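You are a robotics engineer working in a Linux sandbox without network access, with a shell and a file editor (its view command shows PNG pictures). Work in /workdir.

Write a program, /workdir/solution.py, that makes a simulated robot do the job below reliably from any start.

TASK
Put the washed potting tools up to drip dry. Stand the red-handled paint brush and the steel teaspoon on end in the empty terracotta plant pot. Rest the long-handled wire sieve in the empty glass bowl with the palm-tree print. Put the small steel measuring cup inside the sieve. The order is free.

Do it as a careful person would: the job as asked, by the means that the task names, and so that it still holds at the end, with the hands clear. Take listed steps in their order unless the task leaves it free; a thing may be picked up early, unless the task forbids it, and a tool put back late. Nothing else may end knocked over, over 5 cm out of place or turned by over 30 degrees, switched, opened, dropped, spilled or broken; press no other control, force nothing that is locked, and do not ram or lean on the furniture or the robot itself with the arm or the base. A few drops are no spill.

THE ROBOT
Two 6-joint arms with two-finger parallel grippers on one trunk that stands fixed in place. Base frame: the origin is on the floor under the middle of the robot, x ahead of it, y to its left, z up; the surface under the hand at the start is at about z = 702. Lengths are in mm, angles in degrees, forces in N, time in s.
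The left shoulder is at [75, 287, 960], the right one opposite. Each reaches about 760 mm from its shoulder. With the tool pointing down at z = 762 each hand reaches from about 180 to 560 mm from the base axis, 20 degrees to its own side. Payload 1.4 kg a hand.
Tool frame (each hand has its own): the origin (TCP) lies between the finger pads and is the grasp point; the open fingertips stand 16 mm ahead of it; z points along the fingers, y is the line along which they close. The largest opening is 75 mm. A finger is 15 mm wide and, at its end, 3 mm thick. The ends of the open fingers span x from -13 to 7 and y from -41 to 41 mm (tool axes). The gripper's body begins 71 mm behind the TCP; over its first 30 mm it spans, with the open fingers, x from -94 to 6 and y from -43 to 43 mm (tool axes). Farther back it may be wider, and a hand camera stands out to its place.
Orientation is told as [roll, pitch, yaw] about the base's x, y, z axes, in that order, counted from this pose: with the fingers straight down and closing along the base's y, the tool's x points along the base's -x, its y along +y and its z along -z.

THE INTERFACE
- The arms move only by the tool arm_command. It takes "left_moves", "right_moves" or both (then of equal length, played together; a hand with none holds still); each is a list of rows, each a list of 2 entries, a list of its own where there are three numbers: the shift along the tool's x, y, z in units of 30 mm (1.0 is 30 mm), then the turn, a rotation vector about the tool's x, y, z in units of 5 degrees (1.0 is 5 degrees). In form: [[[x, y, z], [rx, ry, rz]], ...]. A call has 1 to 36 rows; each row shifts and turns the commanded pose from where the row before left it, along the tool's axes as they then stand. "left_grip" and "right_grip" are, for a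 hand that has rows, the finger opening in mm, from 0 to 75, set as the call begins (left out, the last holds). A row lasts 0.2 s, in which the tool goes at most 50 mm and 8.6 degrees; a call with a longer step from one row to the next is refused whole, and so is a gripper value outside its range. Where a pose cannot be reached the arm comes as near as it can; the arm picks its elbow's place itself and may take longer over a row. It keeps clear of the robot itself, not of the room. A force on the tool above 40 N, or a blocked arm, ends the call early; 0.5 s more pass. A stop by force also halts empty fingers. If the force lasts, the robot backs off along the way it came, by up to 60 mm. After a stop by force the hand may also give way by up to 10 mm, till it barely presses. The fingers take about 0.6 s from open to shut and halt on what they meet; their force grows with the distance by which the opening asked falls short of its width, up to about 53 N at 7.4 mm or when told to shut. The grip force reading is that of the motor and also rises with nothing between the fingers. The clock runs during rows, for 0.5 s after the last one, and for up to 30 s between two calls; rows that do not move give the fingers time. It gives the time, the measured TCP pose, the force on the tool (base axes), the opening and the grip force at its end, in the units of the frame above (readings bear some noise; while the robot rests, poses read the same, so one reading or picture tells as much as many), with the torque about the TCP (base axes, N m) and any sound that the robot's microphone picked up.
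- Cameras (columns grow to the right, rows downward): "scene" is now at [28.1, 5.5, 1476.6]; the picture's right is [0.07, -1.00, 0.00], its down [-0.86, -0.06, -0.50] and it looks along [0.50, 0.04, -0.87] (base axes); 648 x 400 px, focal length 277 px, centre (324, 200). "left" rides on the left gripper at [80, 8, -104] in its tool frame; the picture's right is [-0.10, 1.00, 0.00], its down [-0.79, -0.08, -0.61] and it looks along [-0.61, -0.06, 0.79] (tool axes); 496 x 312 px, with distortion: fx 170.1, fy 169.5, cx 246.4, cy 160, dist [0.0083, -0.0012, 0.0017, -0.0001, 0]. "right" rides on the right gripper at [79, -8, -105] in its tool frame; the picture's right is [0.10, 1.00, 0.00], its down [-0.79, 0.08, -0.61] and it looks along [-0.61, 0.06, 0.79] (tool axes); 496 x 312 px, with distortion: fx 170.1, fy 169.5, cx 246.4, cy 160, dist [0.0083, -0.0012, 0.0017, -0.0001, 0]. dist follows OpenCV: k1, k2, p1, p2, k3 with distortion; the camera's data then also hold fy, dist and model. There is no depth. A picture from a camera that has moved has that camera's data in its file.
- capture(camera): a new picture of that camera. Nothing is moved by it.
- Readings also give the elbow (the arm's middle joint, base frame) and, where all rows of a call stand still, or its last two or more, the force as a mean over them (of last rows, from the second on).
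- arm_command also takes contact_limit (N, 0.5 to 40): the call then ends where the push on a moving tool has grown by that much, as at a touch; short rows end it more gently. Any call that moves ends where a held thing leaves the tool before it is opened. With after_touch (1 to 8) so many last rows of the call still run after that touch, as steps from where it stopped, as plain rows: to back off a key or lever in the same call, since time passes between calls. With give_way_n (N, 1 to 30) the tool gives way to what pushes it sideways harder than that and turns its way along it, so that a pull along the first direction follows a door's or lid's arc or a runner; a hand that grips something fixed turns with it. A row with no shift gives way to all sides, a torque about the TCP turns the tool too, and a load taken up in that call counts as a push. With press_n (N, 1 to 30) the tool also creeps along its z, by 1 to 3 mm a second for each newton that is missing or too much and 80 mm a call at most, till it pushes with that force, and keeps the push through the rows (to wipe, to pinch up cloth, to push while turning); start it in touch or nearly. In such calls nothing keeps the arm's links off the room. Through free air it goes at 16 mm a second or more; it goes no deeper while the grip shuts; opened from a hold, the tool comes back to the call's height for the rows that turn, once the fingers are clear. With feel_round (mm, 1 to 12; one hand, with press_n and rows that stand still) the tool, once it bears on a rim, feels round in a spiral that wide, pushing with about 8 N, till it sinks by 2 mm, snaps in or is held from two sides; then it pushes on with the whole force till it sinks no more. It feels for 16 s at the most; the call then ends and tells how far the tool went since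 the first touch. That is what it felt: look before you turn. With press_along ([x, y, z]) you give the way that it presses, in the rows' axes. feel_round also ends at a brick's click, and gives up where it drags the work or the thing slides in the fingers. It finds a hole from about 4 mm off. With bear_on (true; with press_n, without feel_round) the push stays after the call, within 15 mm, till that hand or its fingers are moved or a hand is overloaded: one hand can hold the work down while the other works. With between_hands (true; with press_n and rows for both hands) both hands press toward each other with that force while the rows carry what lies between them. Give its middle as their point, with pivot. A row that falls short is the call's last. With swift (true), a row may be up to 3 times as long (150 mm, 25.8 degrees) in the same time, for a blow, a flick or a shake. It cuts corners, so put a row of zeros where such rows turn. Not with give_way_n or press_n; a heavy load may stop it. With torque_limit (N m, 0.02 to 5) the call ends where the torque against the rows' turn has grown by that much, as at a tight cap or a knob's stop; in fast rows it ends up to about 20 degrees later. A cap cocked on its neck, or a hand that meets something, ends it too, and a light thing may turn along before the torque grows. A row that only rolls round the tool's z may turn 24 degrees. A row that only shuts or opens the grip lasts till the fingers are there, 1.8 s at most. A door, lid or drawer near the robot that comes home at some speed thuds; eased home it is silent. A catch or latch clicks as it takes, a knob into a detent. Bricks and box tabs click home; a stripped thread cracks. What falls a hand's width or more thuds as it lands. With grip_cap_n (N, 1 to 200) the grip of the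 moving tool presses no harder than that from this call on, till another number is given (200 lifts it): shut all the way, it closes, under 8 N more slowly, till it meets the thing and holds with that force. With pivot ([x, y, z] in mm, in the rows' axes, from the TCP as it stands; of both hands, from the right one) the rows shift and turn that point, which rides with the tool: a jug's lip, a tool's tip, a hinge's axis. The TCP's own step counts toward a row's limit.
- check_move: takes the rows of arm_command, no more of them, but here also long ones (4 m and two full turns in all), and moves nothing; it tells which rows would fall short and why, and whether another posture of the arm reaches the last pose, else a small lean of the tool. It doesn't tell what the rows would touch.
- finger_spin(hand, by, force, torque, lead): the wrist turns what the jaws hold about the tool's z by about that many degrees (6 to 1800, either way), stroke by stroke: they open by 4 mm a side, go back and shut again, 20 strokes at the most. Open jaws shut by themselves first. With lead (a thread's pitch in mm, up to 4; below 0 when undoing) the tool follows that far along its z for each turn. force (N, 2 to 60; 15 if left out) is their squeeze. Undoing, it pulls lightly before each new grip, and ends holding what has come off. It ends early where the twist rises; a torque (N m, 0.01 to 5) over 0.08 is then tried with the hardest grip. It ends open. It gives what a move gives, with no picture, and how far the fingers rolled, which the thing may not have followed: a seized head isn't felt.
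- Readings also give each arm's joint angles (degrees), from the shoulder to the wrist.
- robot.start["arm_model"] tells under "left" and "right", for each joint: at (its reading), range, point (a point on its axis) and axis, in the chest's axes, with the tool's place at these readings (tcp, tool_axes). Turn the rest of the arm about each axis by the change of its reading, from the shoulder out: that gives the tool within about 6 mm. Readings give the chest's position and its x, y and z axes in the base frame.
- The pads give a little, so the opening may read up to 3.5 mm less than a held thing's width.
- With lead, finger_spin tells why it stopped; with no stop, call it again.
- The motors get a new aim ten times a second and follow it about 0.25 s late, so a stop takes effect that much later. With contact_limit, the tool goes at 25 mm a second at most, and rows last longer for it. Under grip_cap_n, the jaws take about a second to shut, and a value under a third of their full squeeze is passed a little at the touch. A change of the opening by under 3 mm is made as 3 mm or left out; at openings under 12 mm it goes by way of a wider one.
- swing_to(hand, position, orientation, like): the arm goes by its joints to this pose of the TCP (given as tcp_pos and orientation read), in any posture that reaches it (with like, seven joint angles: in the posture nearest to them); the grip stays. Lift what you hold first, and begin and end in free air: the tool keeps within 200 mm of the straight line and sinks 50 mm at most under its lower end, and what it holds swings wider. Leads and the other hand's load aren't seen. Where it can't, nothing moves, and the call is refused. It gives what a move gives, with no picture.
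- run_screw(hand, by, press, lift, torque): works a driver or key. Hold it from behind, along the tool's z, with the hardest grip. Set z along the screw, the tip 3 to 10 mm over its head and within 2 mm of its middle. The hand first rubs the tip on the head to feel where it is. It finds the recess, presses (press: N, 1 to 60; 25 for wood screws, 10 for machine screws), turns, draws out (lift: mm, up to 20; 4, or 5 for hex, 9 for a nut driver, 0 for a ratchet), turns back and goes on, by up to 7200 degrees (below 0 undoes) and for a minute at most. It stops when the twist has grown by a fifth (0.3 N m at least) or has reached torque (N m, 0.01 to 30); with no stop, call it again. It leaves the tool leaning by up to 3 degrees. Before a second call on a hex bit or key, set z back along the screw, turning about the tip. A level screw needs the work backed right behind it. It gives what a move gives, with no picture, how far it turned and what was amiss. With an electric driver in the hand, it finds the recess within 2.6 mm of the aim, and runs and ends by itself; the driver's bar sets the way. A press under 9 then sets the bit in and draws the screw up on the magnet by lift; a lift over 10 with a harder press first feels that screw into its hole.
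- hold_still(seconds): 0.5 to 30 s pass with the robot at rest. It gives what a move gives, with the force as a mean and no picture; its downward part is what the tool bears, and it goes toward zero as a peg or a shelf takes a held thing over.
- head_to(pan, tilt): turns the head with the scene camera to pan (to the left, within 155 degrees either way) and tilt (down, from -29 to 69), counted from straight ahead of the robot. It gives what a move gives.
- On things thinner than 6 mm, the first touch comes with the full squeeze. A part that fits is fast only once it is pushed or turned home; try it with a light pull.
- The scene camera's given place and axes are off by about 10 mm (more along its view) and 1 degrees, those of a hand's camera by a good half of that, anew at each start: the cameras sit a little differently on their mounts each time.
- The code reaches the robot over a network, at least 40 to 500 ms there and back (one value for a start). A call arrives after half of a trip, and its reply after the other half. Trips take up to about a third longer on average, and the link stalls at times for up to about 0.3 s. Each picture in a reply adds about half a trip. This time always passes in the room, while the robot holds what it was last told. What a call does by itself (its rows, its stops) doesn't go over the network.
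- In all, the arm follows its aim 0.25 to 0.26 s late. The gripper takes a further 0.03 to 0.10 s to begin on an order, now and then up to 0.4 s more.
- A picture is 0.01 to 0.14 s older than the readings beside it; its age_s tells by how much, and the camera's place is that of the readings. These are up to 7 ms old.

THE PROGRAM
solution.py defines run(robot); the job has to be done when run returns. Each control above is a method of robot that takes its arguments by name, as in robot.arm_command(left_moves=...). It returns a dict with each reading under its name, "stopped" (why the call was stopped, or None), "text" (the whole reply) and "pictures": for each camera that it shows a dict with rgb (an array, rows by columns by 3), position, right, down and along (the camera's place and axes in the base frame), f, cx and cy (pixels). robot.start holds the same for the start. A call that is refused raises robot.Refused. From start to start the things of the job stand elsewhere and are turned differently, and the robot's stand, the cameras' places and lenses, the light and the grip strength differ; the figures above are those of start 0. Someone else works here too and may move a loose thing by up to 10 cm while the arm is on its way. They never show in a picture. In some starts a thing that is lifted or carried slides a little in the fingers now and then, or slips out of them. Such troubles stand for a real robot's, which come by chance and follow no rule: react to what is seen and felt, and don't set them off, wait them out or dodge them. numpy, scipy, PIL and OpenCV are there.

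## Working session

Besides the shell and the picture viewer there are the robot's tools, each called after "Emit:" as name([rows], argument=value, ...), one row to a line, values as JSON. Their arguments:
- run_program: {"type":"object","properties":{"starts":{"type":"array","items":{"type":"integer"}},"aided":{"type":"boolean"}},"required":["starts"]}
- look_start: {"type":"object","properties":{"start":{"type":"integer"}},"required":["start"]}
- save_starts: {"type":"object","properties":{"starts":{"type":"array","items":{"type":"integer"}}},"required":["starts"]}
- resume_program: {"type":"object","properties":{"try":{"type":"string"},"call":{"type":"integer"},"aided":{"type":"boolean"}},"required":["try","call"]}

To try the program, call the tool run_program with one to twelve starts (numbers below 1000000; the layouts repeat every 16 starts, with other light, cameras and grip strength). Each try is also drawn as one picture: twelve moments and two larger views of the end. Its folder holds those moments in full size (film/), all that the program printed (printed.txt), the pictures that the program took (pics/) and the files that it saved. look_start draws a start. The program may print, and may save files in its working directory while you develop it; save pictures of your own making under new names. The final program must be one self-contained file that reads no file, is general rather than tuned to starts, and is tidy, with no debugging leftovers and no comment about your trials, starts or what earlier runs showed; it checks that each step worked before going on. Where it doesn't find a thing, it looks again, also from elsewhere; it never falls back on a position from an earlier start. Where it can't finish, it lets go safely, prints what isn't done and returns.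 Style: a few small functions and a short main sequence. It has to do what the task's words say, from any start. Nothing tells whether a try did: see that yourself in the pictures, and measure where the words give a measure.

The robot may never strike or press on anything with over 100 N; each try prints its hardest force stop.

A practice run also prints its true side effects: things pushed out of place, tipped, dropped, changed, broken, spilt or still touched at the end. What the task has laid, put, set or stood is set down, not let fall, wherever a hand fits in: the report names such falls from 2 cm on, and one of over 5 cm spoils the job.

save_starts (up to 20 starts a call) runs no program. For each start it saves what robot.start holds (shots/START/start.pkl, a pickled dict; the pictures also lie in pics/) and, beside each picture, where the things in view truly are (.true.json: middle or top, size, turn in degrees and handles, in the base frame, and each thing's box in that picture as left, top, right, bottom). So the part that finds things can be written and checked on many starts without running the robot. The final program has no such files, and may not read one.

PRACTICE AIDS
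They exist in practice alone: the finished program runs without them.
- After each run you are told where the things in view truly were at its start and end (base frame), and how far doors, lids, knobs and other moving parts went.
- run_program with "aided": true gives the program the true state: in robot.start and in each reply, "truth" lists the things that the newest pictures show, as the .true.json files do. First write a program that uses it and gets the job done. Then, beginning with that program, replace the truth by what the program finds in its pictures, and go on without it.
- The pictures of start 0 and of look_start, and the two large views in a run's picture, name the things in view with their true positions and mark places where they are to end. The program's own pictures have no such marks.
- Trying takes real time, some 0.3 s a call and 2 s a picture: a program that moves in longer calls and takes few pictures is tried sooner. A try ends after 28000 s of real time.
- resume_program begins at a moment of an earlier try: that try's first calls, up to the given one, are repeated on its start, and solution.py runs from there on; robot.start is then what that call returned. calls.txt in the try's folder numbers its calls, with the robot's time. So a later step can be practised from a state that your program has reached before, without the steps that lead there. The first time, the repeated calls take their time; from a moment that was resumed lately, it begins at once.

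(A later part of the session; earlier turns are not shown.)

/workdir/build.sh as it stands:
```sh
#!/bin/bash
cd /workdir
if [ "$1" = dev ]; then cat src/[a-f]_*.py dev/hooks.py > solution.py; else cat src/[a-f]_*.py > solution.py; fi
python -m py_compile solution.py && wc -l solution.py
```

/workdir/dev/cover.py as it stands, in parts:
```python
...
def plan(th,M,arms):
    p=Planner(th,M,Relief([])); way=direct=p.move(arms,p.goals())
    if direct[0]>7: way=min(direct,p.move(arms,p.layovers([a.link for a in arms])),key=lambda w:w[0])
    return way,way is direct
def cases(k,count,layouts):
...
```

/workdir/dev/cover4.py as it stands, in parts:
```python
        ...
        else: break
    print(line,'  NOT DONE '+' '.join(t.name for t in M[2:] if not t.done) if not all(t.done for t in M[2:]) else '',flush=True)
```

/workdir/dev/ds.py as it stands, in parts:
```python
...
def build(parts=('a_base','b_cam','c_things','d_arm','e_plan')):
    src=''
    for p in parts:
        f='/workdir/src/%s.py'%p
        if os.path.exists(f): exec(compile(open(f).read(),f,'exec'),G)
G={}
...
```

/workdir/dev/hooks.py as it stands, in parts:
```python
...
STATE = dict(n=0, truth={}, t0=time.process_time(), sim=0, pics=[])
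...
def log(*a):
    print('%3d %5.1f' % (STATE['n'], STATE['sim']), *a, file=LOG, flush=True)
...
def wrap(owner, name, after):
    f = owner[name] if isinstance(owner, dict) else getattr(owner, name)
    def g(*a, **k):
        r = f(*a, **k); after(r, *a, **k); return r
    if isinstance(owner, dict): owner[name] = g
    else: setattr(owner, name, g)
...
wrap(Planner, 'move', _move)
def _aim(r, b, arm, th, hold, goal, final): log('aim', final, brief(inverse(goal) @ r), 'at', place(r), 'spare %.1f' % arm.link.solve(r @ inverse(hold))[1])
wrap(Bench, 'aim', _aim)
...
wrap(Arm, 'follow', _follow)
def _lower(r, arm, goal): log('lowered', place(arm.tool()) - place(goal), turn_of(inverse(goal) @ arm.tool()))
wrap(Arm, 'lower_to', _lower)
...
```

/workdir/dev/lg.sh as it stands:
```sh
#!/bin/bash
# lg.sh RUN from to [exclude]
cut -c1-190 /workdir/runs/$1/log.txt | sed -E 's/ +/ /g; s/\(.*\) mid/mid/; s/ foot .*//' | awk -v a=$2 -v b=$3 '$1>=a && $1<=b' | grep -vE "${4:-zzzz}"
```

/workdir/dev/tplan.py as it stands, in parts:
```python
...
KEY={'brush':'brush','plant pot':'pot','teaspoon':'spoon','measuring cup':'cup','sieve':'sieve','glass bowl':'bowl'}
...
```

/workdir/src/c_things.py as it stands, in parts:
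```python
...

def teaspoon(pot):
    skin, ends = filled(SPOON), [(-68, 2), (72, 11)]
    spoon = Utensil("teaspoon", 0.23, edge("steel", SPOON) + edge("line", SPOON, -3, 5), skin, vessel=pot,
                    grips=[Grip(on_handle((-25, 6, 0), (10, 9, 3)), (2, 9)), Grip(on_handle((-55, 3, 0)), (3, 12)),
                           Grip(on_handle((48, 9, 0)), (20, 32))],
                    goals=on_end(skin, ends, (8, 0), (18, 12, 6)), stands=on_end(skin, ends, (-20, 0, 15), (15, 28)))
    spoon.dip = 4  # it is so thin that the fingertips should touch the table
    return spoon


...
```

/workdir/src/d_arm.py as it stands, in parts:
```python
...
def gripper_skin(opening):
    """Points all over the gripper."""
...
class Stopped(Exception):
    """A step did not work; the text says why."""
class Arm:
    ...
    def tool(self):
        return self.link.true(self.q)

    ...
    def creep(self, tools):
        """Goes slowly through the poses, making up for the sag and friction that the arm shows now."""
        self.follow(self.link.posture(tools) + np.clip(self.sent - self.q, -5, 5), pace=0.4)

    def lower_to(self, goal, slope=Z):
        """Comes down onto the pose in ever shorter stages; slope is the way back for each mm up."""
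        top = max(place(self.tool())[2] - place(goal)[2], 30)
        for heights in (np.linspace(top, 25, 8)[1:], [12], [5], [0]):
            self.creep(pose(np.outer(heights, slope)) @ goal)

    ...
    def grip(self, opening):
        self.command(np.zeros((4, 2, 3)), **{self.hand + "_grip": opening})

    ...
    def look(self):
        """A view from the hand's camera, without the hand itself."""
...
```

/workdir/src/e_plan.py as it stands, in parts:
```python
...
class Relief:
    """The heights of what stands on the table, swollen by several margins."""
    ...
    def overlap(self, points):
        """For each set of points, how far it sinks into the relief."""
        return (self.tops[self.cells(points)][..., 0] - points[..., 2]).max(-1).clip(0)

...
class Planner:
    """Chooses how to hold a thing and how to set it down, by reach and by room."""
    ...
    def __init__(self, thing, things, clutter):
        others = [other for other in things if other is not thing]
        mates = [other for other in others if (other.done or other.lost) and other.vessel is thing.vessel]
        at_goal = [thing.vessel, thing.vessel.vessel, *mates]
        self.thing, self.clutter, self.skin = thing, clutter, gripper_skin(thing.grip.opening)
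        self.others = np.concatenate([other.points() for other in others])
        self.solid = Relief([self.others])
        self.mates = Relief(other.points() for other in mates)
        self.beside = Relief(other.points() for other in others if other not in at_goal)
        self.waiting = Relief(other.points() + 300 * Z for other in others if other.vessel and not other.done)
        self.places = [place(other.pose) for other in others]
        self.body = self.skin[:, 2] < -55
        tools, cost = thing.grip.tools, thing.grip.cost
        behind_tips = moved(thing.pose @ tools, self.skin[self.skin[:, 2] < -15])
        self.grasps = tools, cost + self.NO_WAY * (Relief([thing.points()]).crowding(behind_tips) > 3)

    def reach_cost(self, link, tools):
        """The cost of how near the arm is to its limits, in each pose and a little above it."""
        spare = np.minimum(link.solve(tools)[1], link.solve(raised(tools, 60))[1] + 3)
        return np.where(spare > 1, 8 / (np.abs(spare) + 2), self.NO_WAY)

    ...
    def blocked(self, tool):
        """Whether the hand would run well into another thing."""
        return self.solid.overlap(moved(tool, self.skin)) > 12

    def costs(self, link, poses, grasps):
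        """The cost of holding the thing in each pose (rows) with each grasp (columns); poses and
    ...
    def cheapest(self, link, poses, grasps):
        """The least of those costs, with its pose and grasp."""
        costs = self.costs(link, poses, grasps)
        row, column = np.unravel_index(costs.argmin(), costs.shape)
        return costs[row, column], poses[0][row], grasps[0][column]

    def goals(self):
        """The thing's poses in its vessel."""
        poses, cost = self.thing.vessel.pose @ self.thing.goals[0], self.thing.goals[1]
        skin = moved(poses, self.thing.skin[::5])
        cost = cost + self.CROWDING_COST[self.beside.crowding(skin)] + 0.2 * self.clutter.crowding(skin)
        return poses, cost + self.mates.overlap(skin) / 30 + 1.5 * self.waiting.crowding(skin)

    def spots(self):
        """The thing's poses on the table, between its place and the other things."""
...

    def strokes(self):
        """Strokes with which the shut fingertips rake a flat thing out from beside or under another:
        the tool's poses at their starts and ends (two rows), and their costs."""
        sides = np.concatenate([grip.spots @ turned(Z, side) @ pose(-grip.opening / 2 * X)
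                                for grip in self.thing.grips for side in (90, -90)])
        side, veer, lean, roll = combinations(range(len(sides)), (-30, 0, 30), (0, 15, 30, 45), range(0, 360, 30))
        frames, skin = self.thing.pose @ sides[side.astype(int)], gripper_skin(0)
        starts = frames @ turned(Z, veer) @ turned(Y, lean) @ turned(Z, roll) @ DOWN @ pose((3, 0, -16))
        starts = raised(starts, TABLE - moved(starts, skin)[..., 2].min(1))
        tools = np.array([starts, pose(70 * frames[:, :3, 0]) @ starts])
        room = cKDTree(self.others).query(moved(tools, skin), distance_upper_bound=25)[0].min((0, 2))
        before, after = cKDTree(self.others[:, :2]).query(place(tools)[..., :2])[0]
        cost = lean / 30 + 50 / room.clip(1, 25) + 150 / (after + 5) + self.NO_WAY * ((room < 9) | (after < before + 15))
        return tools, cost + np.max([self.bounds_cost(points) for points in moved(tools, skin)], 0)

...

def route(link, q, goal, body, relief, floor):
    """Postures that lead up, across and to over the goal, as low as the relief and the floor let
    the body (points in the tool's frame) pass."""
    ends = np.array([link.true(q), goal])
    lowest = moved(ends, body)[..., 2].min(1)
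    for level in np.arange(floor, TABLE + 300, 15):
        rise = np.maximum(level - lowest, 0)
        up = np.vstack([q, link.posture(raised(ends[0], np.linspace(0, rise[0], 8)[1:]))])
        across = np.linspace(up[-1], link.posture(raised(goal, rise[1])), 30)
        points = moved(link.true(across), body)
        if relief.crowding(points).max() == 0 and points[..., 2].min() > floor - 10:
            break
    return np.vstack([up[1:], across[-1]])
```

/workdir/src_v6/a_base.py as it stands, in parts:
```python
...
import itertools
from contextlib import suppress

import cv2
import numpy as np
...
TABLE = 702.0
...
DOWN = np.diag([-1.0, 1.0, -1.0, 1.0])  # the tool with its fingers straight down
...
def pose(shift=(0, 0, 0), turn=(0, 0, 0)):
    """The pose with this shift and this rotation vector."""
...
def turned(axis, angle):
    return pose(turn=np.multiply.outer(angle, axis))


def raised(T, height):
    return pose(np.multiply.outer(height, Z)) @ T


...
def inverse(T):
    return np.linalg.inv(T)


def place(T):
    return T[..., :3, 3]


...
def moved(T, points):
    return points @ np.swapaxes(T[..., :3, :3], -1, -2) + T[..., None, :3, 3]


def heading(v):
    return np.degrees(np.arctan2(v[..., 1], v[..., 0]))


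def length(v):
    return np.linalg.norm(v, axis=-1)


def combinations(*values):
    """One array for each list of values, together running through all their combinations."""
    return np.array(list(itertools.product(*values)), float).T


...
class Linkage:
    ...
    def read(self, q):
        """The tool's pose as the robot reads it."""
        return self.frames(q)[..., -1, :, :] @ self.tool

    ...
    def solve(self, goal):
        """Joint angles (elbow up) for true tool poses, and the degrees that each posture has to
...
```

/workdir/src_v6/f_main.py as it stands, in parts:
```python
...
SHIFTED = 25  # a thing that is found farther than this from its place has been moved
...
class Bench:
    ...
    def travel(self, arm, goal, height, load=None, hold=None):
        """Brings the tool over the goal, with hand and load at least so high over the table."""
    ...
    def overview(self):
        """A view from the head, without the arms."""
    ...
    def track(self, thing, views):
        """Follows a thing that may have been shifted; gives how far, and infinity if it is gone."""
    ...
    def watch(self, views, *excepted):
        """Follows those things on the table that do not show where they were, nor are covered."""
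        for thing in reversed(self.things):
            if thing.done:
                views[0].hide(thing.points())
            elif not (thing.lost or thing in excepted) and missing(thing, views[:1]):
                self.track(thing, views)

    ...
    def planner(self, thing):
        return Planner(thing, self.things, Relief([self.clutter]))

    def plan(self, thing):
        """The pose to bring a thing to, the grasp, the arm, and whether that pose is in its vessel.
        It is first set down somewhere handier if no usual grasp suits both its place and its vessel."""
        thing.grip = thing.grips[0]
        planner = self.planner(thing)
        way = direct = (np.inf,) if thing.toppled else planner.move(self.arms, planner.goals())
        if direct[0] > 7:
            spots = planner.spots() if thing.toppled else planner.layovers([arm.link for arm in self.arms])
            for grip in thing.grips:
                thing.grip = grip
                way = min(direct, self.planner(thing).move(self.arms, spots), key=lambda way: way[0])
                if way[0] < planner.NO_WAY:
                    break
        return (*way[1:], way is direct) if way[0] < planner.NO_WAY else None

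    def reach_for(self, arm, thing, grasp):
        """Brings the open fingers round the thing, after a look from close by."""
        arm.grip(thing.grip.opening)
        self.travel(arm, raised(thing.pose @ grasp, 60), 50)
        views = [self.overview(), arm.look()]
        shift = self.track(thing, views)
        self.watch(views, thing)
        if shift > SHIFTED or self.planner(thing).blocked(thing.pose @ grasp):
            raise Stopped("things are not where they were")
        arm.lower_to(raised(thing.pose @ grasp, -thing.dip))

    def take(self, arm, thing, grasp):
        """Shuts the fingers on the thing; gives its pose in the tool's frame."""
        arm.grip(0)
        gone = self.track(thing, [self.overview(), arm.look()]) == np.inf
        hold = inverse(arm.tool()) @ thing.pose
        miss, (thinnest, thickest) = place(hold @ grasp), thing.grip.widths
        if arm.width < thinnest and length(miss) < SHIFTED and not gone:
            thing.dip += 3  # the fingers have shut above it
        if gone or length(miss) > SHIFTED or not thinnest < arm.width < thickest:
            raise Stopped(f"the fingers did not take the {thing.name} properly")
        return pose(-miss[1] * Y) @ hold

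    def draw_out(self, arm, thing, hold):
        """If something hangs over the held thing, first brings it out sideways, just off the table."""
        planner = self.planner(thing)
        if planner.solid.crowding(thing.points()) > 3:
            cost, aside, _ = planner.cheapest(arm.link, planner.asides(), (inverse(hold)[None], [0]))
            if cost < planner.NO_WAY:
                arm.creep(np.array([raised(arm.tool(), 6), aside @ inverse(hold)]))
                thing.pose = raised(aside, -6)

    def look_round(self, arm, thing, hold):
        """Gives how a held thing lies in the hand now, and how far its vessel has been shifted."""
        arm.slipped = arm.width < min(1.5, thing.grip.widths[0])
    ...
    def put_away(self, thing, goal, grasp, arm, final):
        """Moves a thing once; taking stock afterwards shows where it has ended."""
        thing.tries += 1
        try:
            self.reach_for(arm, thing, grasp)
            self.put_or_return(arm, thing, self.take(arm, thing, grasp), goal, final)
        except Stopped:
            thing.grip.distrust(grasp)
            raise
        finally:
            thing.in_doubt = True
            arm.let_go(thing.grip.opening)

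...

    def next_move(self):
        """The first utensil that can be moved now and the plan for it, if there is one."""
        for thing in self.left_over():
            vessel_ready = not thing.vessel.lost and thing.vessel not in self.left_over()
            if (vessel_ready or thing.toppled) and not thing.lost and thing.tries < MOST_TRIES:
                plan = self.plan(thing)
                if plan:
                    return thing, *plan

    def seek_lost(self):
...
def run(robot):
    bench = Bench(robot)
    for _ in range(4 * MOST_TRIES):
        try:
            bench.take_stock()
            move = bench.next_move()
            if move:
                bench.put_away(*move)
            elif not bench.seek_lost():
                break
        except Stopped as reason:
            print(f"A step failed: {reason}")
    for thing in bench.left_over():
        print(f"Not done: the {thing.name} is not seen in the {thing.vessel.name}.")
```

```bash
cd /workdir && python - <<'E'
def sub(f,a,b):
    s=open(f).read(); assert s.count(a)==1,(f,a,s.count(a)); open(f,'w').write(s.replace(a,b))
a,c,d,e,m='src/a_base.py','src/c_things.py','src/d_arm.py','src/e_plan.py','src/f_main.py'
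sub(a,'from contextlib import suppress\n','from contextlib import suppress\nfrom functools import partial\n')
sub(m,'''        """The pose to bring a thing to, the grasp, the arm, and whether that pose is in its vessel.
        It is first set down somewhere handier if no usual grasp suits both its place and its vessel."""
''','''        """The next step for a thing, if there is one.  It is first set down somewhere handier if no
        usual grasp suits both its place and its vessel, and first raked out if no grasp has room."""
''')
sub(m,'''        return (*way[1:], way is direct) if way[0] < planner.NO_WAY else None

    def reach_for(self, arm, thing, grasp):
        """Brings the open fingers round the thing, after a look from close by."""
        arm.grip(thing.grip.opening)
        self.travel(arm, raised(thing.pose @ grasp, 60), 50)
        views = [self.overview(), arm.look()]
        shift = self.track(thing, views)
        self.watch(views, thing)
        if shift > SHIFTED or self.planner(thing).blocked(thing.pose @ grasp):
            raise Stopped("things are not where they were")
        arm.lower_to(raised(thing.pose @ grasp, -thing.dip))
''','''        if way[0] < planner.NO_WAY:
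            return partial(self.put_away, thing, *way[1:], way is direct)
        if thing.skin[:, 2].max() < 20:
            cost, stroke, arm = planner.stroke(self.arms)
            return partial(self.rake, thing, stroke, arm) if cost < planner.NO_WAY else None

    def approach(self, arm, thing, tool, opening):
        """Brings the hand over a pose near the thing, and looks from there that all is still in place."""
        thing.tries += 1
        arm.grip(opening)
        self.travel(arm, tool, 50)
        views = [self.overview(), arm.look()]
        self.track(thing, views)
        self.watch(views, thing)
        if thing.in_doubt:
            raise Stopped(f"the {thing.name} is not where it was")

    def rake(self, thing, stroke, arm):
        """Draws a thing along the table with the shut fingertips, which go in and out aslant."""
        axis = (thing.pose @ stroke[0])[:3, 2]
        slope = axis / axis[2]
        self.approach(arm, thing, pose(100 * slope) @ thing.pose @ stroke[0], 0)
        if any(other.in_doubt for other in self.things):
            raise Stopped("things are not where they were")
        stroke, thing.in_doubt = raised(thing.pose @ stroke, -3), True
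        try:
            arm.lower_to(stroke[0], slope)
            arm.creep(stroke)
        finally:
            arm.creep(pose(np.outer((10, 50, 100), slope)) @ arm.tool())

    def reach_for(self, arm, thing, grasp):
        """Brings the open fingers round the thing."""
        self.approach(arm, thing, raised(thing.pose @ grasp, 60), thing.grip.opening)
        if self.planner(thing).blocked(thing.pose @ grasp):
            raise Stopped("things are not where they were")
        arm.lower_to(raised(thing.pose @ grasp, -thing.dip))
''')
sub(m,'''        thing.tries += 1
        try:
            self.reach_for(''','''        try:
            self.reach_for(''')
sub(m,'''    def next_move(self):
        """The first utensil that can be moved now and the plan for it, if there is one."""''','''    def next_step(self):
        """The next step for the first utensil that can be moved now, if there is one."""''')
sub(m,'''                plan = self.plan(thing)
                if plan:
                    return thing, *plan
''','''                step = self.plan(thing)
                if step:
                    return step
''')
sub(m,'''            move = bench.next_move()
            if move:
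                bench.put_away(*move)
''','''            step = bench.next_step()
            if step:
                step()
''')
E
cat > dev/cover6.py <<'E'
"""The whole plan with one thing displaced, kinematically.  cover6.py index count [layouts]"""
import ds
ds.build(('f_main',)); 
from cover import *
Bench=ds.G['Bench']
def push(th,rel):
    a,b=place(th.pose@rel@pose((-3,0,16))); c,rho=(12,42) if th.name=='teaspoon' else (25,58)
    for t in np.linspace(0,1,70):
        x,y,_=moved(inverse(th.pose),(a+t*(b-a))[None])[0]; lo,hi=th.skin[:,0].min(),th.skin[:,0].max()
        if t==0: s=np.sign(y)
        if not lo<x<hi: break
        half=np.abs(th.skin[np.abs(th.skin[:,0]-x)<4,1]).max()+4; d=half-s*y
        if d>0:
            u=x-c; v=-s*d*rho**2/(rho**2+u*u); w=v*u/rho**2
            th.pose=th.pose@pose((c,v,0),(0,0,np.degrees(w)))@pose((-c,0,0))
def pickable(th,M,arms):
    th.grip=th.grips[0]; p=Planner(th,M,Relief([])); return min(p.costs(a.link,(th.pose[None],[0]),p.grasps).min() for a in arms)<30
k,count=int(sys.argv[1]),int(sys.argv[2]); tot=bad=0
for s,th,M,arms in cases(k,count,list(map(int,sys.argv[3:])) or range(16)):
    tot+=1
    if pickable(th,M,arms): continue
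    keep=[(t.pose,t.done) for t in M]; b=Bench.__new__(Bench); b.things,b.arms,b.clutter=M,arms,np.zeros((0,3)); t0=time.time()
    line='%2d %s yaw %4.0f bowl %.0f pot %.0f:'%(s,place(th.pose)[:2].round(),heading(th.pose[:3,0]),length((place(th.pose)-place(M[1].pose))[:2]),length((place(th.pose)-place(M[0].pose))[:2]))
    for _ in range(12):
        step=b.next_step()
        if not step: break
        t=step.args[0]; t.tries+=1
        if step.func.__name__=='rake':
            T=t.pose@step.args[1][0]; room=cKDTree(b.planner(t).others).query(moved(T,gripper_skin(0)))[0].min()
            line+=' RAKE-%s(x%.0f l%.0f r%.0f)'%(KEY[t.name][:2],step.args[1][0][0,3],np.degrees(np.arccos(min(1,-T[2,2]))),room); push(t,step.args[1])
        else:
            t.pose,t.done=step.args[1],step.args[-1]; line+=' %s%s%s'%(KEY[t.name][:2],'' if t.done else '>','*'*t.grips.index(t.grip))
        if th.done: break
    bad+=not th.done; print(line,'' if th.done else 'NOT DONE','%.0fs'%(time.time()-t0),flush=True)
    for t,(p,d) in zip(M,keep): t.pose,t.done,t.tries=p,d,0
print(tot,'bad',bad)
E
cd dev && (timeout 560 python cover6.py 2 10 0 1 2 3 4 5 6 7 > /tmp/c1.txt 2>&1 & timeout 560 python cover6.py 2 10 8 9 10 11 12 13 14 15 > /tmp/c2.txt 2>&1; wait; cat /tmp/c1.txt /tmp/c2.txt)
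```

```text
 0 [466.  15.] yaw   65 bowl 85 pot 309: si RAKE-sp(x49 l30 r16) RAKE-sp(x49 l15 r19) RAKE-sp(x49 l30 r16) RAKE-sp(x49 l15 r20) RAKE-sp(x52 l45 r18) RAKE-sp(x49 l15 r21) RAKE-sp(x52 l45 r19) RAKE-sp(x49 l15 r22) RAKE-sp(x52 l45 r20) RAKE-sp(x49 l15 r23) RAKE-sp(x52 l45 r21) NOT DONE 147s
 0 [320.  47.] yaw   73 bowl 222 pot 376: sp>** sp  15s
 1 [515. -71.] yaw   90 bowl 59 pot 213: si cu br NOT DONE 56s
 1 [491.   1.] yaw   81 bowl 94 pot 284: RAKE-sp(x-22 l45 r12) sp> sp  31s
 1 [477.  -1.] yaw   88 bowl 105 pot 283: sp>** sp  15s
 2 [451.  83.] yaw   83 bowl 77 pot 243: si RAKE-sp(x49 l30 r15) cu RAKE-sp(x50 l30 r31) sp  62s
 2 [430.  54.] yaw   98 bowl 90 pot 217: RAKE-sp(x-28 l45 r11) sp  16s
 2 [429.  72.] yaw  123 bowl 93 pot 235: sp>** sp  16s
 2 [437. 150.] yaw   69 bowl 130 pot 311: si sp  25s
 2 [415.  65.] yaw  108 bowl 106 pot 230: sp>** sp  14s
 2 [428.  58.] yaw  119 bowl 92 pot 221: sp>** sp  15s
 4 [491.  -9.] yaw  105 bowl 80 pot 202: RAKE-sp(x-54 l30 r11) sp> sp  27s
 4 [492.  21.] yaw   98 bowl 81 pot 232: si RAKE-sp(x51 l45 r28) RAKE-sp(x47 l15 r10) RAKE-sp(x46 l45 r28) RAKE-sp(x47 l15 r10) RAKE-sp(x47 l45 r29) sp  92s
 5 [573.   2.] yaw  105 bowl 97 pot 300: RAKE-sp(x50 l30 r18) sp> sp  18s
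 8 [578.  39.] yaw   62 bowl 100 pot 271: RAKE-sp(x13 l45 r14) sp> sp  17s
 8 [580. -21.] yaw   79 bowl 93 pot 212: RAKE-sp(x-27 l30 r15) sp> sp  17s
 8 [475.  91.] yaw   96 bowl 215 pot 346: sp>** sp  8s
 8 [486.  78.] yaw   87 bowl 200 pot 331: sp>** sp  8s
 8 [571.  77.] yaw  105 bowl 126 pot 310: sp>** sp  8s
 9 [488. -26.] yaw   76 bowl 86 pot 166: RAKE-sp(x-50 l15 r17) sp  13s
 9 [375.  99.] yaw  103 bowl 218 pot 324: si sp> sp  24s
 9 [498.  13.] yaw  117 bowl 73 pot 203: si cu RAKE-sp(x52 l45 r25) br NOT DONE 68s
 9 [489. -29.] yaw   94 bowl 86 pot 163: RAKE-sp(x-51 l15 r12) sp> sp  26s
 9 [358. -19.] yaw   54 bowl 212 pot 238: si cu sp  34s
10 [530. -67.] yaw  -75 bowl 112 pot 163: RAKE-sp(x-28 l30 r13) sp  25s
10 [531. -86.] yaw  -94 bowl 123 pot 144: RAKE-sp(x42 l30 r21) sp> sp  27s
10 [547.  77.] yaw -110 bowl 106 pot 306: si> si sp  38s
10 [527. -26.] yaw  -97 bowl 96 pot 204: RAKE-sp(x45 l30 r11) sp> sp  26s
11 [324.  65.] yaw   96 bowl 206 pot 374: sp>* sp  15s
11 [319.  32.] yaw   71 bowl 203 pot 346: si cu sp  29s
11 [430.  -0.] yaw   79 bowl 90 pot 278: sp>* sp  15s
12 [429. -24.] yaw   78 bowl 95 pot 187: sp>* sp  12s
12 [436.  47.] yaw   65 bowl 96 pot 253: RAKE-sp(x-58 l30 r11) sp  14s
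12 [307. -54.] yaw   38 bowl 220 pot 239: sp>** sp  28s
13 [536. -34.] yaw  -88 bowl 91 pot 237: RAKE-sp(x49 l30 r17) sp>** sp  22s
13 [529.  64.] yaw  -96 bowl 111 pot 335: si> si cu br NOT DONE 56s
```

```bash
cd /workdir && python - <<'E'
def sub(f,a,b):
    s=open(f).read(); assert s.count(a)==1,(f,a,s.count(a)); open(f,'w').write(s.replace(a,b))
a,c,d,e,m='src/a_base.py','src/c_things.py','src/d_arm.py','src/e_plan.py','src/f_main.py'
s=open(e).read(); i=s.index('    def strokes(self):'); j=s.index('def route(')
s=s[:i]+'''    def pushed(self, contact):
        """About where a flat thing ends if it is pushed along the x of a frame at its side."""
        along = self.thing.skin[:, 0]
        pivot = along.mean() - along.var() / (contact[0, 3] - along.mean())
        turn = np.degrees(75 * contact[1, 0] / (contact[0, 3] - pivot))
        return self.thing.pose @ pose(pivot * X, turn * Z) @ pose(-pivot * X)

    def strokes(self, contact):
        """The tool's poses at the start and end (two rows) of strokes that make that push with the
        shut fingertips, and their costs.  Leaning, the fingers may reach under a rim."""
        veer, lean, roll = combinations((-30, 0, 30), (0, 15, 30, 45), range(0, 360, 30))
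        start, skin = self.thing.pose @ contact, gripper_skin(0)
        tools = start @ turned(Z, veer) @ turned(Y, lean) @ turned(Z, roll) @ DOWN @ pose((3, 0, -16))
        tools = raised(tools, TABLE - moved(tools, skin)[..., 2].min(1))
        tools = np.array([tools, pose(place(self.pushed(contact) @ contact) - place(start)) @ tools])
        hands = moved(tools, skin)
        room = cKDTree(self.others).query(hands, distance_upper_bound=25)[0].min((0, 2)).clip(1, 25)
        return tools, lean / 30 + 50 / room + self.NO_WAY * (room < 9) + np.maximum(*map(self.bounds_cost, hands))

    def rake(self, arms):
        """The best stroke that brings a flat thing to where it can be taken: cost, stroke (in the
        thing's frame) and arm."""
        ways = []
        for grip, side in itertools.product(self.thing.grips, (90, -90)):
            for contact in grip.spots @ turned(Z, side) @ pose(-grip.opening / 2 * X):
                then = min(self.cheapest(arm.link, (self.pushed(contact)[None], [0]), self.grasps)[0] for arm in arms)
                tools, cost = self.strokes(contact)
                for arm in arms:
                    total = then + cost + self.reach_cost(arm.link, tools).max(0)
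                    ways.append((total.min(), inverse(self.thing.pose) @ tools[:, total.argmin()], arm))
        return min(ways, key=lambda way: way[0])


'''+s[j:]
open(e,'w').write(s)
sub(m,'planner.stroke(self.arms)','planner.rake(self.arms)')
sub(e,'''        self.places = [place(other.pose) for other in others]
''','''        self.skipped = [other for other in things[:things.index(thing)] if other.vessel and not other.done]
        self.places = [place(other.pose) for other in others]
''')
sub(e,'''        return poses, cost + self.mates.overlap(skin)''','''        for other in self.skipped:  # the handle should leave room to fetch it
            cost += 500 / (length((place(poses @ self.thing.grips[0].spots[-1]) - place(other.pose))[:, :2]) + 20)
        return poses, cost + self.mates.overlap(skin)''')
E
cd dev && (timeout 570 python cover6.py 2 10 0 1 2 3 4 5 6 7 > /tmp/c1.txt 2>&1 & timeout 570 python cover6.py 2 10 9 13 14 15 10 > /tmp/c2.txt 2>&1; wait; cat /tmp/c1.txt /tmp/c2.txt)
```

```text
 0 [466.  15.] yaw   65 bowl 85 pot 309: si RAKE-sp(x13 l45 r18) sp> sp  43s
 0 [320.  47.] yaw   73 bowl 222 pot 376: sp>** sp  14s
 1 [515. -71.] yaw   90 bowl 59 pot 213: si cu br NOT DONE 56s
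 1 [491.   1.] yaw   81 bowl 94 pot 284: si RAKE-sp(x13 l45 r25) sp> sp  43s
 1 [477.  -1.] yaw   88 bowl 105 pot 283: sp>** sp  13s
 2 [451.  83.] yaw   83 bowl 77 pot 243: si RAKE-sp(x13 l45 r10) sp  32s
 2 [430.  54.] yaw   98 bowl 90 pot 217: si cu RAKE-sp(x-52 l30 r11) sp  38s
 2 [429.  72.] yaw  123 bowl 93 pot 235: sp>** sp  13s
 2 [437. 150.] yaw   69 bowl 130 pot 311: si sp  22s
 2 [415.  65.] yaw  108 bowl 106 pot 230: sp>** sp  13s
 2 [428.  58.] yaw  119 bowl 92 pot 221: sp>** sp  13s
 4 [491.  -9.] yaw  105 bowl 80 pot 202: RAKE-sp(x-54 l30 r11) sp  13s
 4 [492.  21.] yaw   98 bowl 81 pot 232: si cu RAKE-sp(x18 l45 r14) sp  42s
 5 [573.   2.] yaw  105 bowl 97 pot 300: RAKE-sp(x-33 l45 r14) sp> sp  18s
 5 [582.   1.] yaw  114 bowl 88 pot 297: RAKE-sp(x7 l45 r13) sp  10s
 5 [584. -28.] yaw  106 bowl 90 pot 269: RAKE-sp(x-56 l30 r19) sp> sp  17s
 5 [593.  13.] yaw   92 bowl 78 pot 307: RAKE-sp(x-58 l45 r14) sp> sp  17s
 5 [601. -16.] yaw  102 bowl 71 pot 276: RAKE-sp(x-58 l45 r18) sp> sp  17s
 6 [482.  15.] yaw  -92 bowl 89 pot 241: si sp>* sp  28s
 6 [464.  35.] yaw  -82 bowl 111 pot 265: sp>* sp  12s
 6 [461.  15.] yaw -103 bowl 110 pot 246: si sp>* sp  28s
 6 [337.  57.] yaw  -90 bowl 240 pot 338: si cu sp  31s
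 6 [339.  -2.] yaw -114 bowl 231 pot 291: sp>* sp  11s
 6 [480.  91.] yaw -103 bowl 128 pot 316: si sp  16s
 9 [488. -26.] yaw   76 bowl 86 pot 166: RAKE-sp(x-50 l15 r17) sp  14s
 9 [375.  99.] yaw  103 bowl 218 pot 324: si sp> sp  24s
 9 [498.  13.] yaw  117 bowl 73 pot 203: si cu RAKE-sp(x13 l45 r10) sp> sp  58s
 9 [489. -29.] yaw   94 bowl 86 pot 163: si cu RAKE-sp(x-24 l30 r18) sp  38s
 9 [358. -19.] yaw   54 bowl 212 pot 238: si cu sp  31s
13 [536. -34.] yaw  -88 bowl 91 pot 237: RAKE-sp(x11 l30 r9) sp  19s
13 [529.  64.] yaw  -96 bowl 111 pot 335: si> si sp> sp  30s
13 [557.  39.] yaw -110 bowl 74 pot 307: si> si RAKE-sp(x-56 l30 r19) cu RAKE-sp(x7 l45 r20) sp  51s
13 [438.  55.] yaw  -91 bowl 190 pot 353: si> si sp>* sp  28s
13 [417.  30.] yaw -129 bowl 205 pot 340: sp>* sp  13s
14 [361.  -1.] yaw  -71 bowl 215 pot 177: si cu sp  26s
14 [498.  85.] yaw  -81 bowl 80 pot 211: RAKE-sp(x-27 l30 r10) sp  21s
14 [495.  30.] yaw  -75 bowl 78 pot 155: si cu RAKE-sp(x-63 l45 r21) sp  41s
15 [438.  -6.] yaw  -87 bowl 82 pot 238: si cu RAKE-sp(x-58 l30 r20) sp  41s
15 [437.  -5.] yaw  -80 bowl 83 pot 239: si cu RAKE-sp(x-57 l30 r25) sp  42s
15 [336.  63.] yaw -101 bowl 194 pot 316: sp>* sp  12s
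10 [530. -67.] yaw  -75 bowl 112 pot 163: RAKE-sp(x-28 l45 r17) sp  22s
10 [531. -86.] yaw  -94 bowl 123 pot 144: RAKE-sp(x16 l30 r10) sp  14s
```

```bash
cd /workdir && python - <<'E'
s=open('dev/hooks.py').read()
s=s.replace("def _aim(r,","""def _rake(r, self, arms):
    STATE['thing'] = self.thing; T = self.thing.pose @ r[1][0]
    log('rake', self.thing.name, r[2].hand, 'cost %.1f' % r[0], 'at', place(r[1][0]), 'to', place(r[1][1]), 'lean %.0f cant %.0f' % (np.degrees(np.arccos(min(1, -T[2, 2]))), np.degrees(np.arcsin(T[2, 1]))), 'room %.0f' % cKDTree(self.others).query(moved(T, gripper_skin(0)))[0].min(), 'q', r[2].link.solve(T)[0].round())
wrap(Planner, 'rake', _rake)
def _aim(r,""").replace("def _lower(r, arm, goal):","def _lower(r, arm, goal, *a):")
open('dev/hooks.py','w').write(s)
E
./build.sh dev; cat dev/resumetest.py | head -30; cat dev/sparetest.py | head -40
```

```text
1365 solution.py

_gr = Bench.get_ready
def _get_ready(self):
    keepv = []; sv = self.survey
    def survey(): keepv.append(sv()); return keepv[-1]
    self.survey = survey; _gr(self); self.survey = sv
    for th in self.things[2:]:
        P, q = search_vessel(th, keepv[0]); t = STATE['truth'][TRUE[th.name]]
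        if t['foot_top_z'][1] > 802: th.pose, th.done, th.in_doubt = P, True, False
        elif th.in_doubt: th.pose = pose([*t['centre'][:2], TABLE])
Bench.get_ready = _get_ready

def _run(robot):
    """Moves each utensil about the table with each spare grip."""
    rnd = np.random.default_rng(int(abs(robot.start['left_tcp_pos'][0]) * 10))
    bench = Bench(robot); bench.take_stock()
    for k, g in ((4, 1), (2, 1), (2, 2), (5, 1), (3, 1), (4, 1)):
        thing = bench.things[k]
        if thing.lost or thing.toppled: log('!! SKIP', thing.name); continue
        try:
            thing.grip = thing.grips[0]
            poses, cost = bench.planner(thing).layovers([arm.link for arm in bench.arms])
            thing.grip = thing.grips[g]; thing.grip.cost += rnd.random(len(thing.grip.cost)) * 2
            cost, goal, grasp, arm = bench.planner(thing).move(bench.arms, (poses, cost + rnd.random(len(cost)) * 3))
            log('!! SPARE', thing.name, g, 'cost %.1f' % cost, 'goal', versus(thing, goal))
            if cost < 30: bench.put_away(thing, goal, grasp, arm, False)
        except Stopped as e: log('!! failed', e)
        bench.take_stock()
        log('!! AFTER', versus(thing, goal))
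```

Emit:
resume_program(try="027_start117", call=47, aided=true)

```text
start 117: the program ran to its end; ended at 831 s after 291 calls; force stops 0; side effects: none; picture: runs/030_start117/film.png
truly, at the start (base frame, mm): paint brush middle [433.0, -215.0, 710.0], turned -103.0 degrees; clay plant pot middle [646.0, -289.0, 759.0], turned -172.0 degrees; teaspoon middle [519.0, -17.0, 709.0], turned 103.0 degrees; sieve middle [504.0, 245.0, 748.0], turned -5.0 degrees; medium palm-print bowl middle [670.0, 0.0, 742.0], turned -90.0 degrees; measuring cup middle [389.0, 17.0, 728.0], turned -86.0 degrees; flour scoop middle [420.0, -500.0, 723.0], turned -90.0 degrees; wooden spoon middle [520.0, -500.0, 710.0], turned -90.0 degrees; small nursery pot middle [430.0, -730.0, 744.0], turned -90.0 degrees
truly, at the end (base frame, mm): paint brush middle [682.0, -280.0, 808.0], turned -163.0 degrees; clay plant pot middle [646.0, -289.0, 759.0], turned -172.0 degrees; teaspoon middle [670.0, -264.0, 776.0], turned -141.0 degrees; sieve middle [614.0, 28.0, 775.0], turned 154.0 degrees; medium palm-print bowl middle [670.0, 0.0, 742.0], turned -90.0 degrees; measuring cup middle [622.0, -26.0, 773.0], turned -150.0 degrees; flour scoop middle [420.0, -500.0, 723.0], turned -90.0 degrees; wooden spoon middle [520.0, -500.0, 710.0], turned -90.0 degrees; small nursery pot middle [430.0, -730.0, 744.0], turned -90.0 degrees
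truly, parts that move: left table drawer slides from 0 (shut) to 300 (open) mm: 0 at the start, 0 to 0 on the way, 0 at the end; right table drawer slides from 0 (shut) to 300 (open) mm: 0 at the start, 0 to 0 on the way, 0 at the end; kitchen scale tare button slides from 0 (shut) to 2 (open) mm: -0 at the start, -0 to -0 on the way, -0 at the end
```

```bash
cd /workdir; dev/lg.sh 030_start117 30 110 'level|xxx' | cut -c1-220
```

```text
 30 214.1 cal [488 43 145 103 270 194 240 190 289 201 345 167 105] [0.5 0.1 0.9 2.5 2.4 1. 5.4 2.8 0.1] [-1.7 0.3 1.1 2. -3.7 1. 4.5 2.4 1.1]
 30 214.1 table plant pot q0.22 mid [ 633.9 -283. 763.9] yaw 7 tilt 0 TRUE d[-12.1 6. 4.9] yaw -172.0 tilt 0
 30 214.1 table glass bowl q0.36 mid [656.8 4.5 746.5] yaw 2 tilt 0 TRUE d[-13.2 4.5 4.5] yaw -90.0 tilt 0
 30 214.1 table teaspoon q0.32 mid [555.7 11.7 709. ] yaw 105 tilt 0 TRUE d[-10.3 2.7 0. ] yaw 104.0 tilt 13
 30 214.1 table sieve q0.17 mid [490.7 248.9 737.9] yaw -5 tilt 5 TRUE d[-13.3 3.9 -10.1] yaw -5.0 tilt 0
 30 214.1 table measuring cup q0.42 mid [379.1 20.6 728. ] yaw -85 tilt 0 TRUE d[-9.9 3.6 0. ] yaw -86.0 tilt 0
 30 214.1 table brush q0.52 mid [ 422.5 -207.4 710.5] yaw -103 tilt 0 TRUE d[-10.5 7.6 0.5] yaw -103.0 tilt 0
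 30 214.1 gauge [-10.3 3.6 0. ]
 31 214.1 plan teaspoon left cost inf grasp x-40 tilt 49 cant -8 cam -1 q [ 40. 89. 23. 87. 121. 117.] -> [ 54. 112. 23. -87. 130. -40.] [ 664.6 -279.4 774.1]
 31 214.1 plan teaspoon left cost inf grasp x-40 tilt 49 cant -8 cam -1 q [ 40. 89. 23. 87. 121. 117.] -> [ 37. 56. 101. -27. 108. 23.] [556.2 9.8 702. ]
 31 214.1 plan teaspoon left cost inf grasp x-74 tilt 49 cant -8 cam -1 q [ 42. 89. 23. 87. 119. 117.] -> [ 39. 52. 109. -31. 110. 25.] [556.2 9.8 702. ]
 31 214.1 plan teaspoon left cost inf grasp x35 tilt 49 cant -8 cam -1 q [ 36. 89. 23. 87. 123. 117.] -> [ 31. 65. 79. -16. 104. 20.] [556.2 9.8 702. ]
 31 214.1 rake teaspoon right cost 6.0 at [-63.4 -6.6 15.6] to [-45.8 65.3 15.6] lean 45 cant -38 room 20 q [ 28. 59. 93. -19. 81. -74.]
 32 254.5 grip 0 -> 0.0 43.8 F [ 1.7 -1.5 0. ] w0.0 in tool [141.1 547.2 331.2]
 33 262.5 . lag 0.8 z 820 F [1. 0. 3.] w0.0 in tool [-59.2 18.7 170. ]
 35 262.5 nudge teaspoon q0.27 mid [555.5 11.5 709. ] yaw 105 tilt 0 TRUE d[-0.2 -1. 0. ] yaw 104.0 tilt 13
 35 262.5 shift teaspoon 1
 36 267.0 . lag 1.2 z 736 F [-6. -3. 4.] w0.0 in tool [-60.8 11.2 59. ]
 37 268.4 . lag 1.4 z 728 F [-2. -3. 3.] w0.0 in tool [-59.4 18.9 41.2]
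 38 269.7 . lag 1.9 z 720 F [-4. -2. 2.] w0.0 in tool [-60.6 17.5 31.2]
 39 270.8 . lag 1.6 z 717 F [-4. -2. 3.] w0.0 in tool [-59.4 18.6 24.2]
 39 270.8 lowered [0.7 0.7 2.4] [ 0.1 0.4 -0.2]
 40 273.5 . lag 2.5 z 717 F [ 4. 1. -1.] w0.0 in tool [-46. -11.7 45.9]
 41 277.7 . lag 1.3 z 804 F [ 4. 4. -4.] w0.0 in tool [-48.1 -25.4 177.7]
 43 287.0 . lag 1.2 z 994 F [ 2. -0. -0.] w0.0 in tool [154.1 520.3 328.7]
 44 287.0 !! missing teaspoon 0.09/1.00
 52 309.0 table teaspoon q0.40 mid [523.6 13. 709. ] yaw 70 tilt 0 TRUE d[-0. 0.4 0. ] yaw 72.0 tilt 3
 52 309.0 plan teaspoon right cost 32.3 grasp x-33 tilt 20 cant -8 cam -1 q [ 35. 62. 70. 24. 88. -36.] -> [ 17. 75. 49. 45. 150. -85.] [ 623.5 -321.3 775.3]
 52 309.0 plan teaspoon right cost 8.7 grasp x-33 tilt 20 cant -8 cam -1 q [ 35. 62. 70. 24. 88. -36.] -> [ 30. 60. 73. 29. 77. -70.] [508.6 -20.2 702. ]
 53 320.5 grip 29 -> 29.0 0.2 F [-0.7 1.6 -1.2] 
 56 327.6 nudge teaspoon q0.47 mid [523. 13. 709.] yaw 70 tilt 0 TRUE d[-0.6 0.5 0. ] yaw 72.0 tilt 3
 56 327.6 shift teaspoon 1
 60 334.6 lowered [-0.7 -0.7 4. ] [-0.1 0.4 -0. ]
 61 336.3 grip 0 -> 6.4 57.3 F [-1.5 -1.4 3.9] w6.4 in tool [-29.3 -0.1 22.4]
 63 336.3 nudge teaspoon q0.22 mid [522.4 15.6 709. ] yaw 69 tilt 0 TRUE d[-2.3 1.1 0. ] yaw 69.0 tilt 8
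 63 336.3 shift teaspoon 0
 64 339.5 . lag 1.4 z 753 F [ 3. 1. -4.] w6.4 in tool [-26.8 0.2 24.2]
 66 339.5 hand teaspoon q0.27 mid [512.2 10.8 739.3] yaw 71 tilt 4 TRUE d[-3.5 2.3 0.3] yaw 69.0 tilt 10
 66 339.5 hold change [-1. 2.3 1.3] r[-1.8 1.8 -0.2]
 66 339.5 nudge plant pot q0.07 mid [ 638.1 -282.1 763.9] yaw 7 tilt 0 TRUE d[2.4 3.3 4.9] yaw -172.0 tilt 0
 66 339.5 shift plant pot 0
 67 344.0 . lag 1.0 z 739 F [ 2. 2. -1.] w6.2 in tool [-30.4 2.1 24. ]
 69 344.0 hand teaspoon q0.37 mid [501.3 -18.3 728.2] yaw 99 tilt 1 TRUE d[-0.3 -0.9 1.2] yaw 98.0 tilt 10
 69 344.0 hold change [-0.6 -0.9 -0.7] r[ 1.1 -2. 0.7]
 69 344.0 nudge plant pot q0.02 mid [ 633.9 -283. 763.9] yaw 7 tilt 0 TRUE d[-1.8 2.4 4.9] yaw -172.0 tilt 0
 69 344.0 shift plant pot 0
 69 344.0 aim False [0.1 0.5 0. ] r[0. 0. 0.] at [508.1 -20.1 702. ] spare 47.0
 70 346.7 . lag 1.8 z 743 F [-7. -4. 1.] w6.2 in tool [-29.5 1.2 22.4]
 71 348.1 . lag 1.4 z 752 F [ 0. -0. 0.] w6.2 in tool [-29.1 1.6 22.5]
 72 349.6 . lag 1.0 z 735 F [0. 0. 2.] w6.2 in tool [-30.6 1.7 22.9]
 73 350.9 . lag 0.7 z 722 F [5. 3. 0.] w6.2 in tool [-30.1 2.3 22.6]
 74 352.0 . lag 0.6 z 722 F [1. 0. 1.] w6.2 in tool [-28.8 1.4 22.8]
 74 352.0 lowered [-0.2 0.7 1.7] [-0. 0.1 -0.2]
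 76 354.1 grip 29 -> 29.2 0.0 F [1.4 1.2 0.4] 
 88 387.7 table teaspoon q0.33 mid [509.5 -12.2 709. ] yaw 96 tilt 0 TRUE d[-0.2 4.2 0. ] yaw 99.0 tilt 18
 88 387.7 plan teaspoon right cost 2.6 grasp x-26 tilt 20 cant -0 cam +1 q [ 21. 67. 67. 39. 74. 103.] -> [ -4. 51. 87. -11. 59. -27.] [ 654.5 -267.6 777.9]
 89 392.6 grip 29 -> 29.2 0.1 F [ 1.8 -1.7 1.4] 
 90 399.4 . lag 1.7 z 780 F [-9. -3. 3.] 
 92 399.4 nudge teaspoon q0.37 mid [509. -12.1 709. ] yaw 97 tilt 0 TRUE d[-0.6 4.4 0. ] yaw 99.0 tilt 18
 92 399.4 shift teaspoon 1
 96 406.1 . lag 1.6 z 718 F [-10. -3. 4.] 
 96 406.1 lowered [-0.9 1.2 1.3] [-0.2 0.3 -0.1]
 97 407.8 grip 0 -> 6.2 57.4 F [-0.6 -1.3 1.7] w6.2 in tool [18.6 -0. 16.5]
 99 407.8 nudge teaspoon q0.43 mid [508.7 -16.1 709. ] yaw 97 tilt 0 TRUE d[0. 0.4 0. ] yaw 98.0 tilt 17
 99 407.8 shift teaspoon 4
100 410.7 . lag 1.4 z 753 F [ 3. 1. -2.] w6.2 in tool [18.1 -0.9 17.5]
102 410.7 hand teaspoon q0.44 mid [500.2 -17.7 743.5] yaw 97 tilt 2 TRUE d[0.6 1.7 0.5] yaw 98.0 tilt 19
102 410.7 hold change [ 1.2 -0.2 0.6] r[-1.2 -1.2 -0.8]
102 410.7 nudge plant pot q0.00 mid [ 633.9 -283. 763.9] yaw 7 tilt 0 TRUE d[-1.8 2.4 4.9] yaw -172.0 tilt 0
102 410.7 shift plant pot 0
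104 425.2 . lag 1.2 z 940 F [-2. -0. -2.] w6.2 in tool [20.9 4. 15.8]
106 425.2 hand teaspoon q0.24 mid [ 639.4 -269.5 907.7] yaw -134 tilt 79 TRUE d[ 1.7 -1. -7.3] yaw -143.0 tilt 75
106 425.2 hold change [6.7 4.7 1.6] r[ 8.3 -3.2 0.3]
106 425.2 nudge plant pot q0.17 mid [ 637. -284.4 763.9] yaw 7 tilt 0 TRUE d[1.4 1.1 4.9] yaw -172.0 tilt 0
106 425.2 shift plant pot 3
106 425.2 aim True [-2.6 -4.8 0.2] r[0.3 6.8 3. ] at [ 651.9 -263.6 780.5] spare 48.8
107 428.6 . lag 1.0 z 907 F [1. 0. 3.] w6.2 in tool [18.3 4. 16.3]
108 431.2 . lag 1.1 z 837 F [0. 1. 1.] w6.2 in tool [18. 2.8 17.6]
109 432.5 . lag 1.2 z 822 F [-1. 1. 2.] w6.2 in tool [17.7 2.4 17.6]
110 433.6 . lag 1.4 z 814 F [-4. 2. 2.] w6.2 in tool [18.5 2.3 17.7]
```

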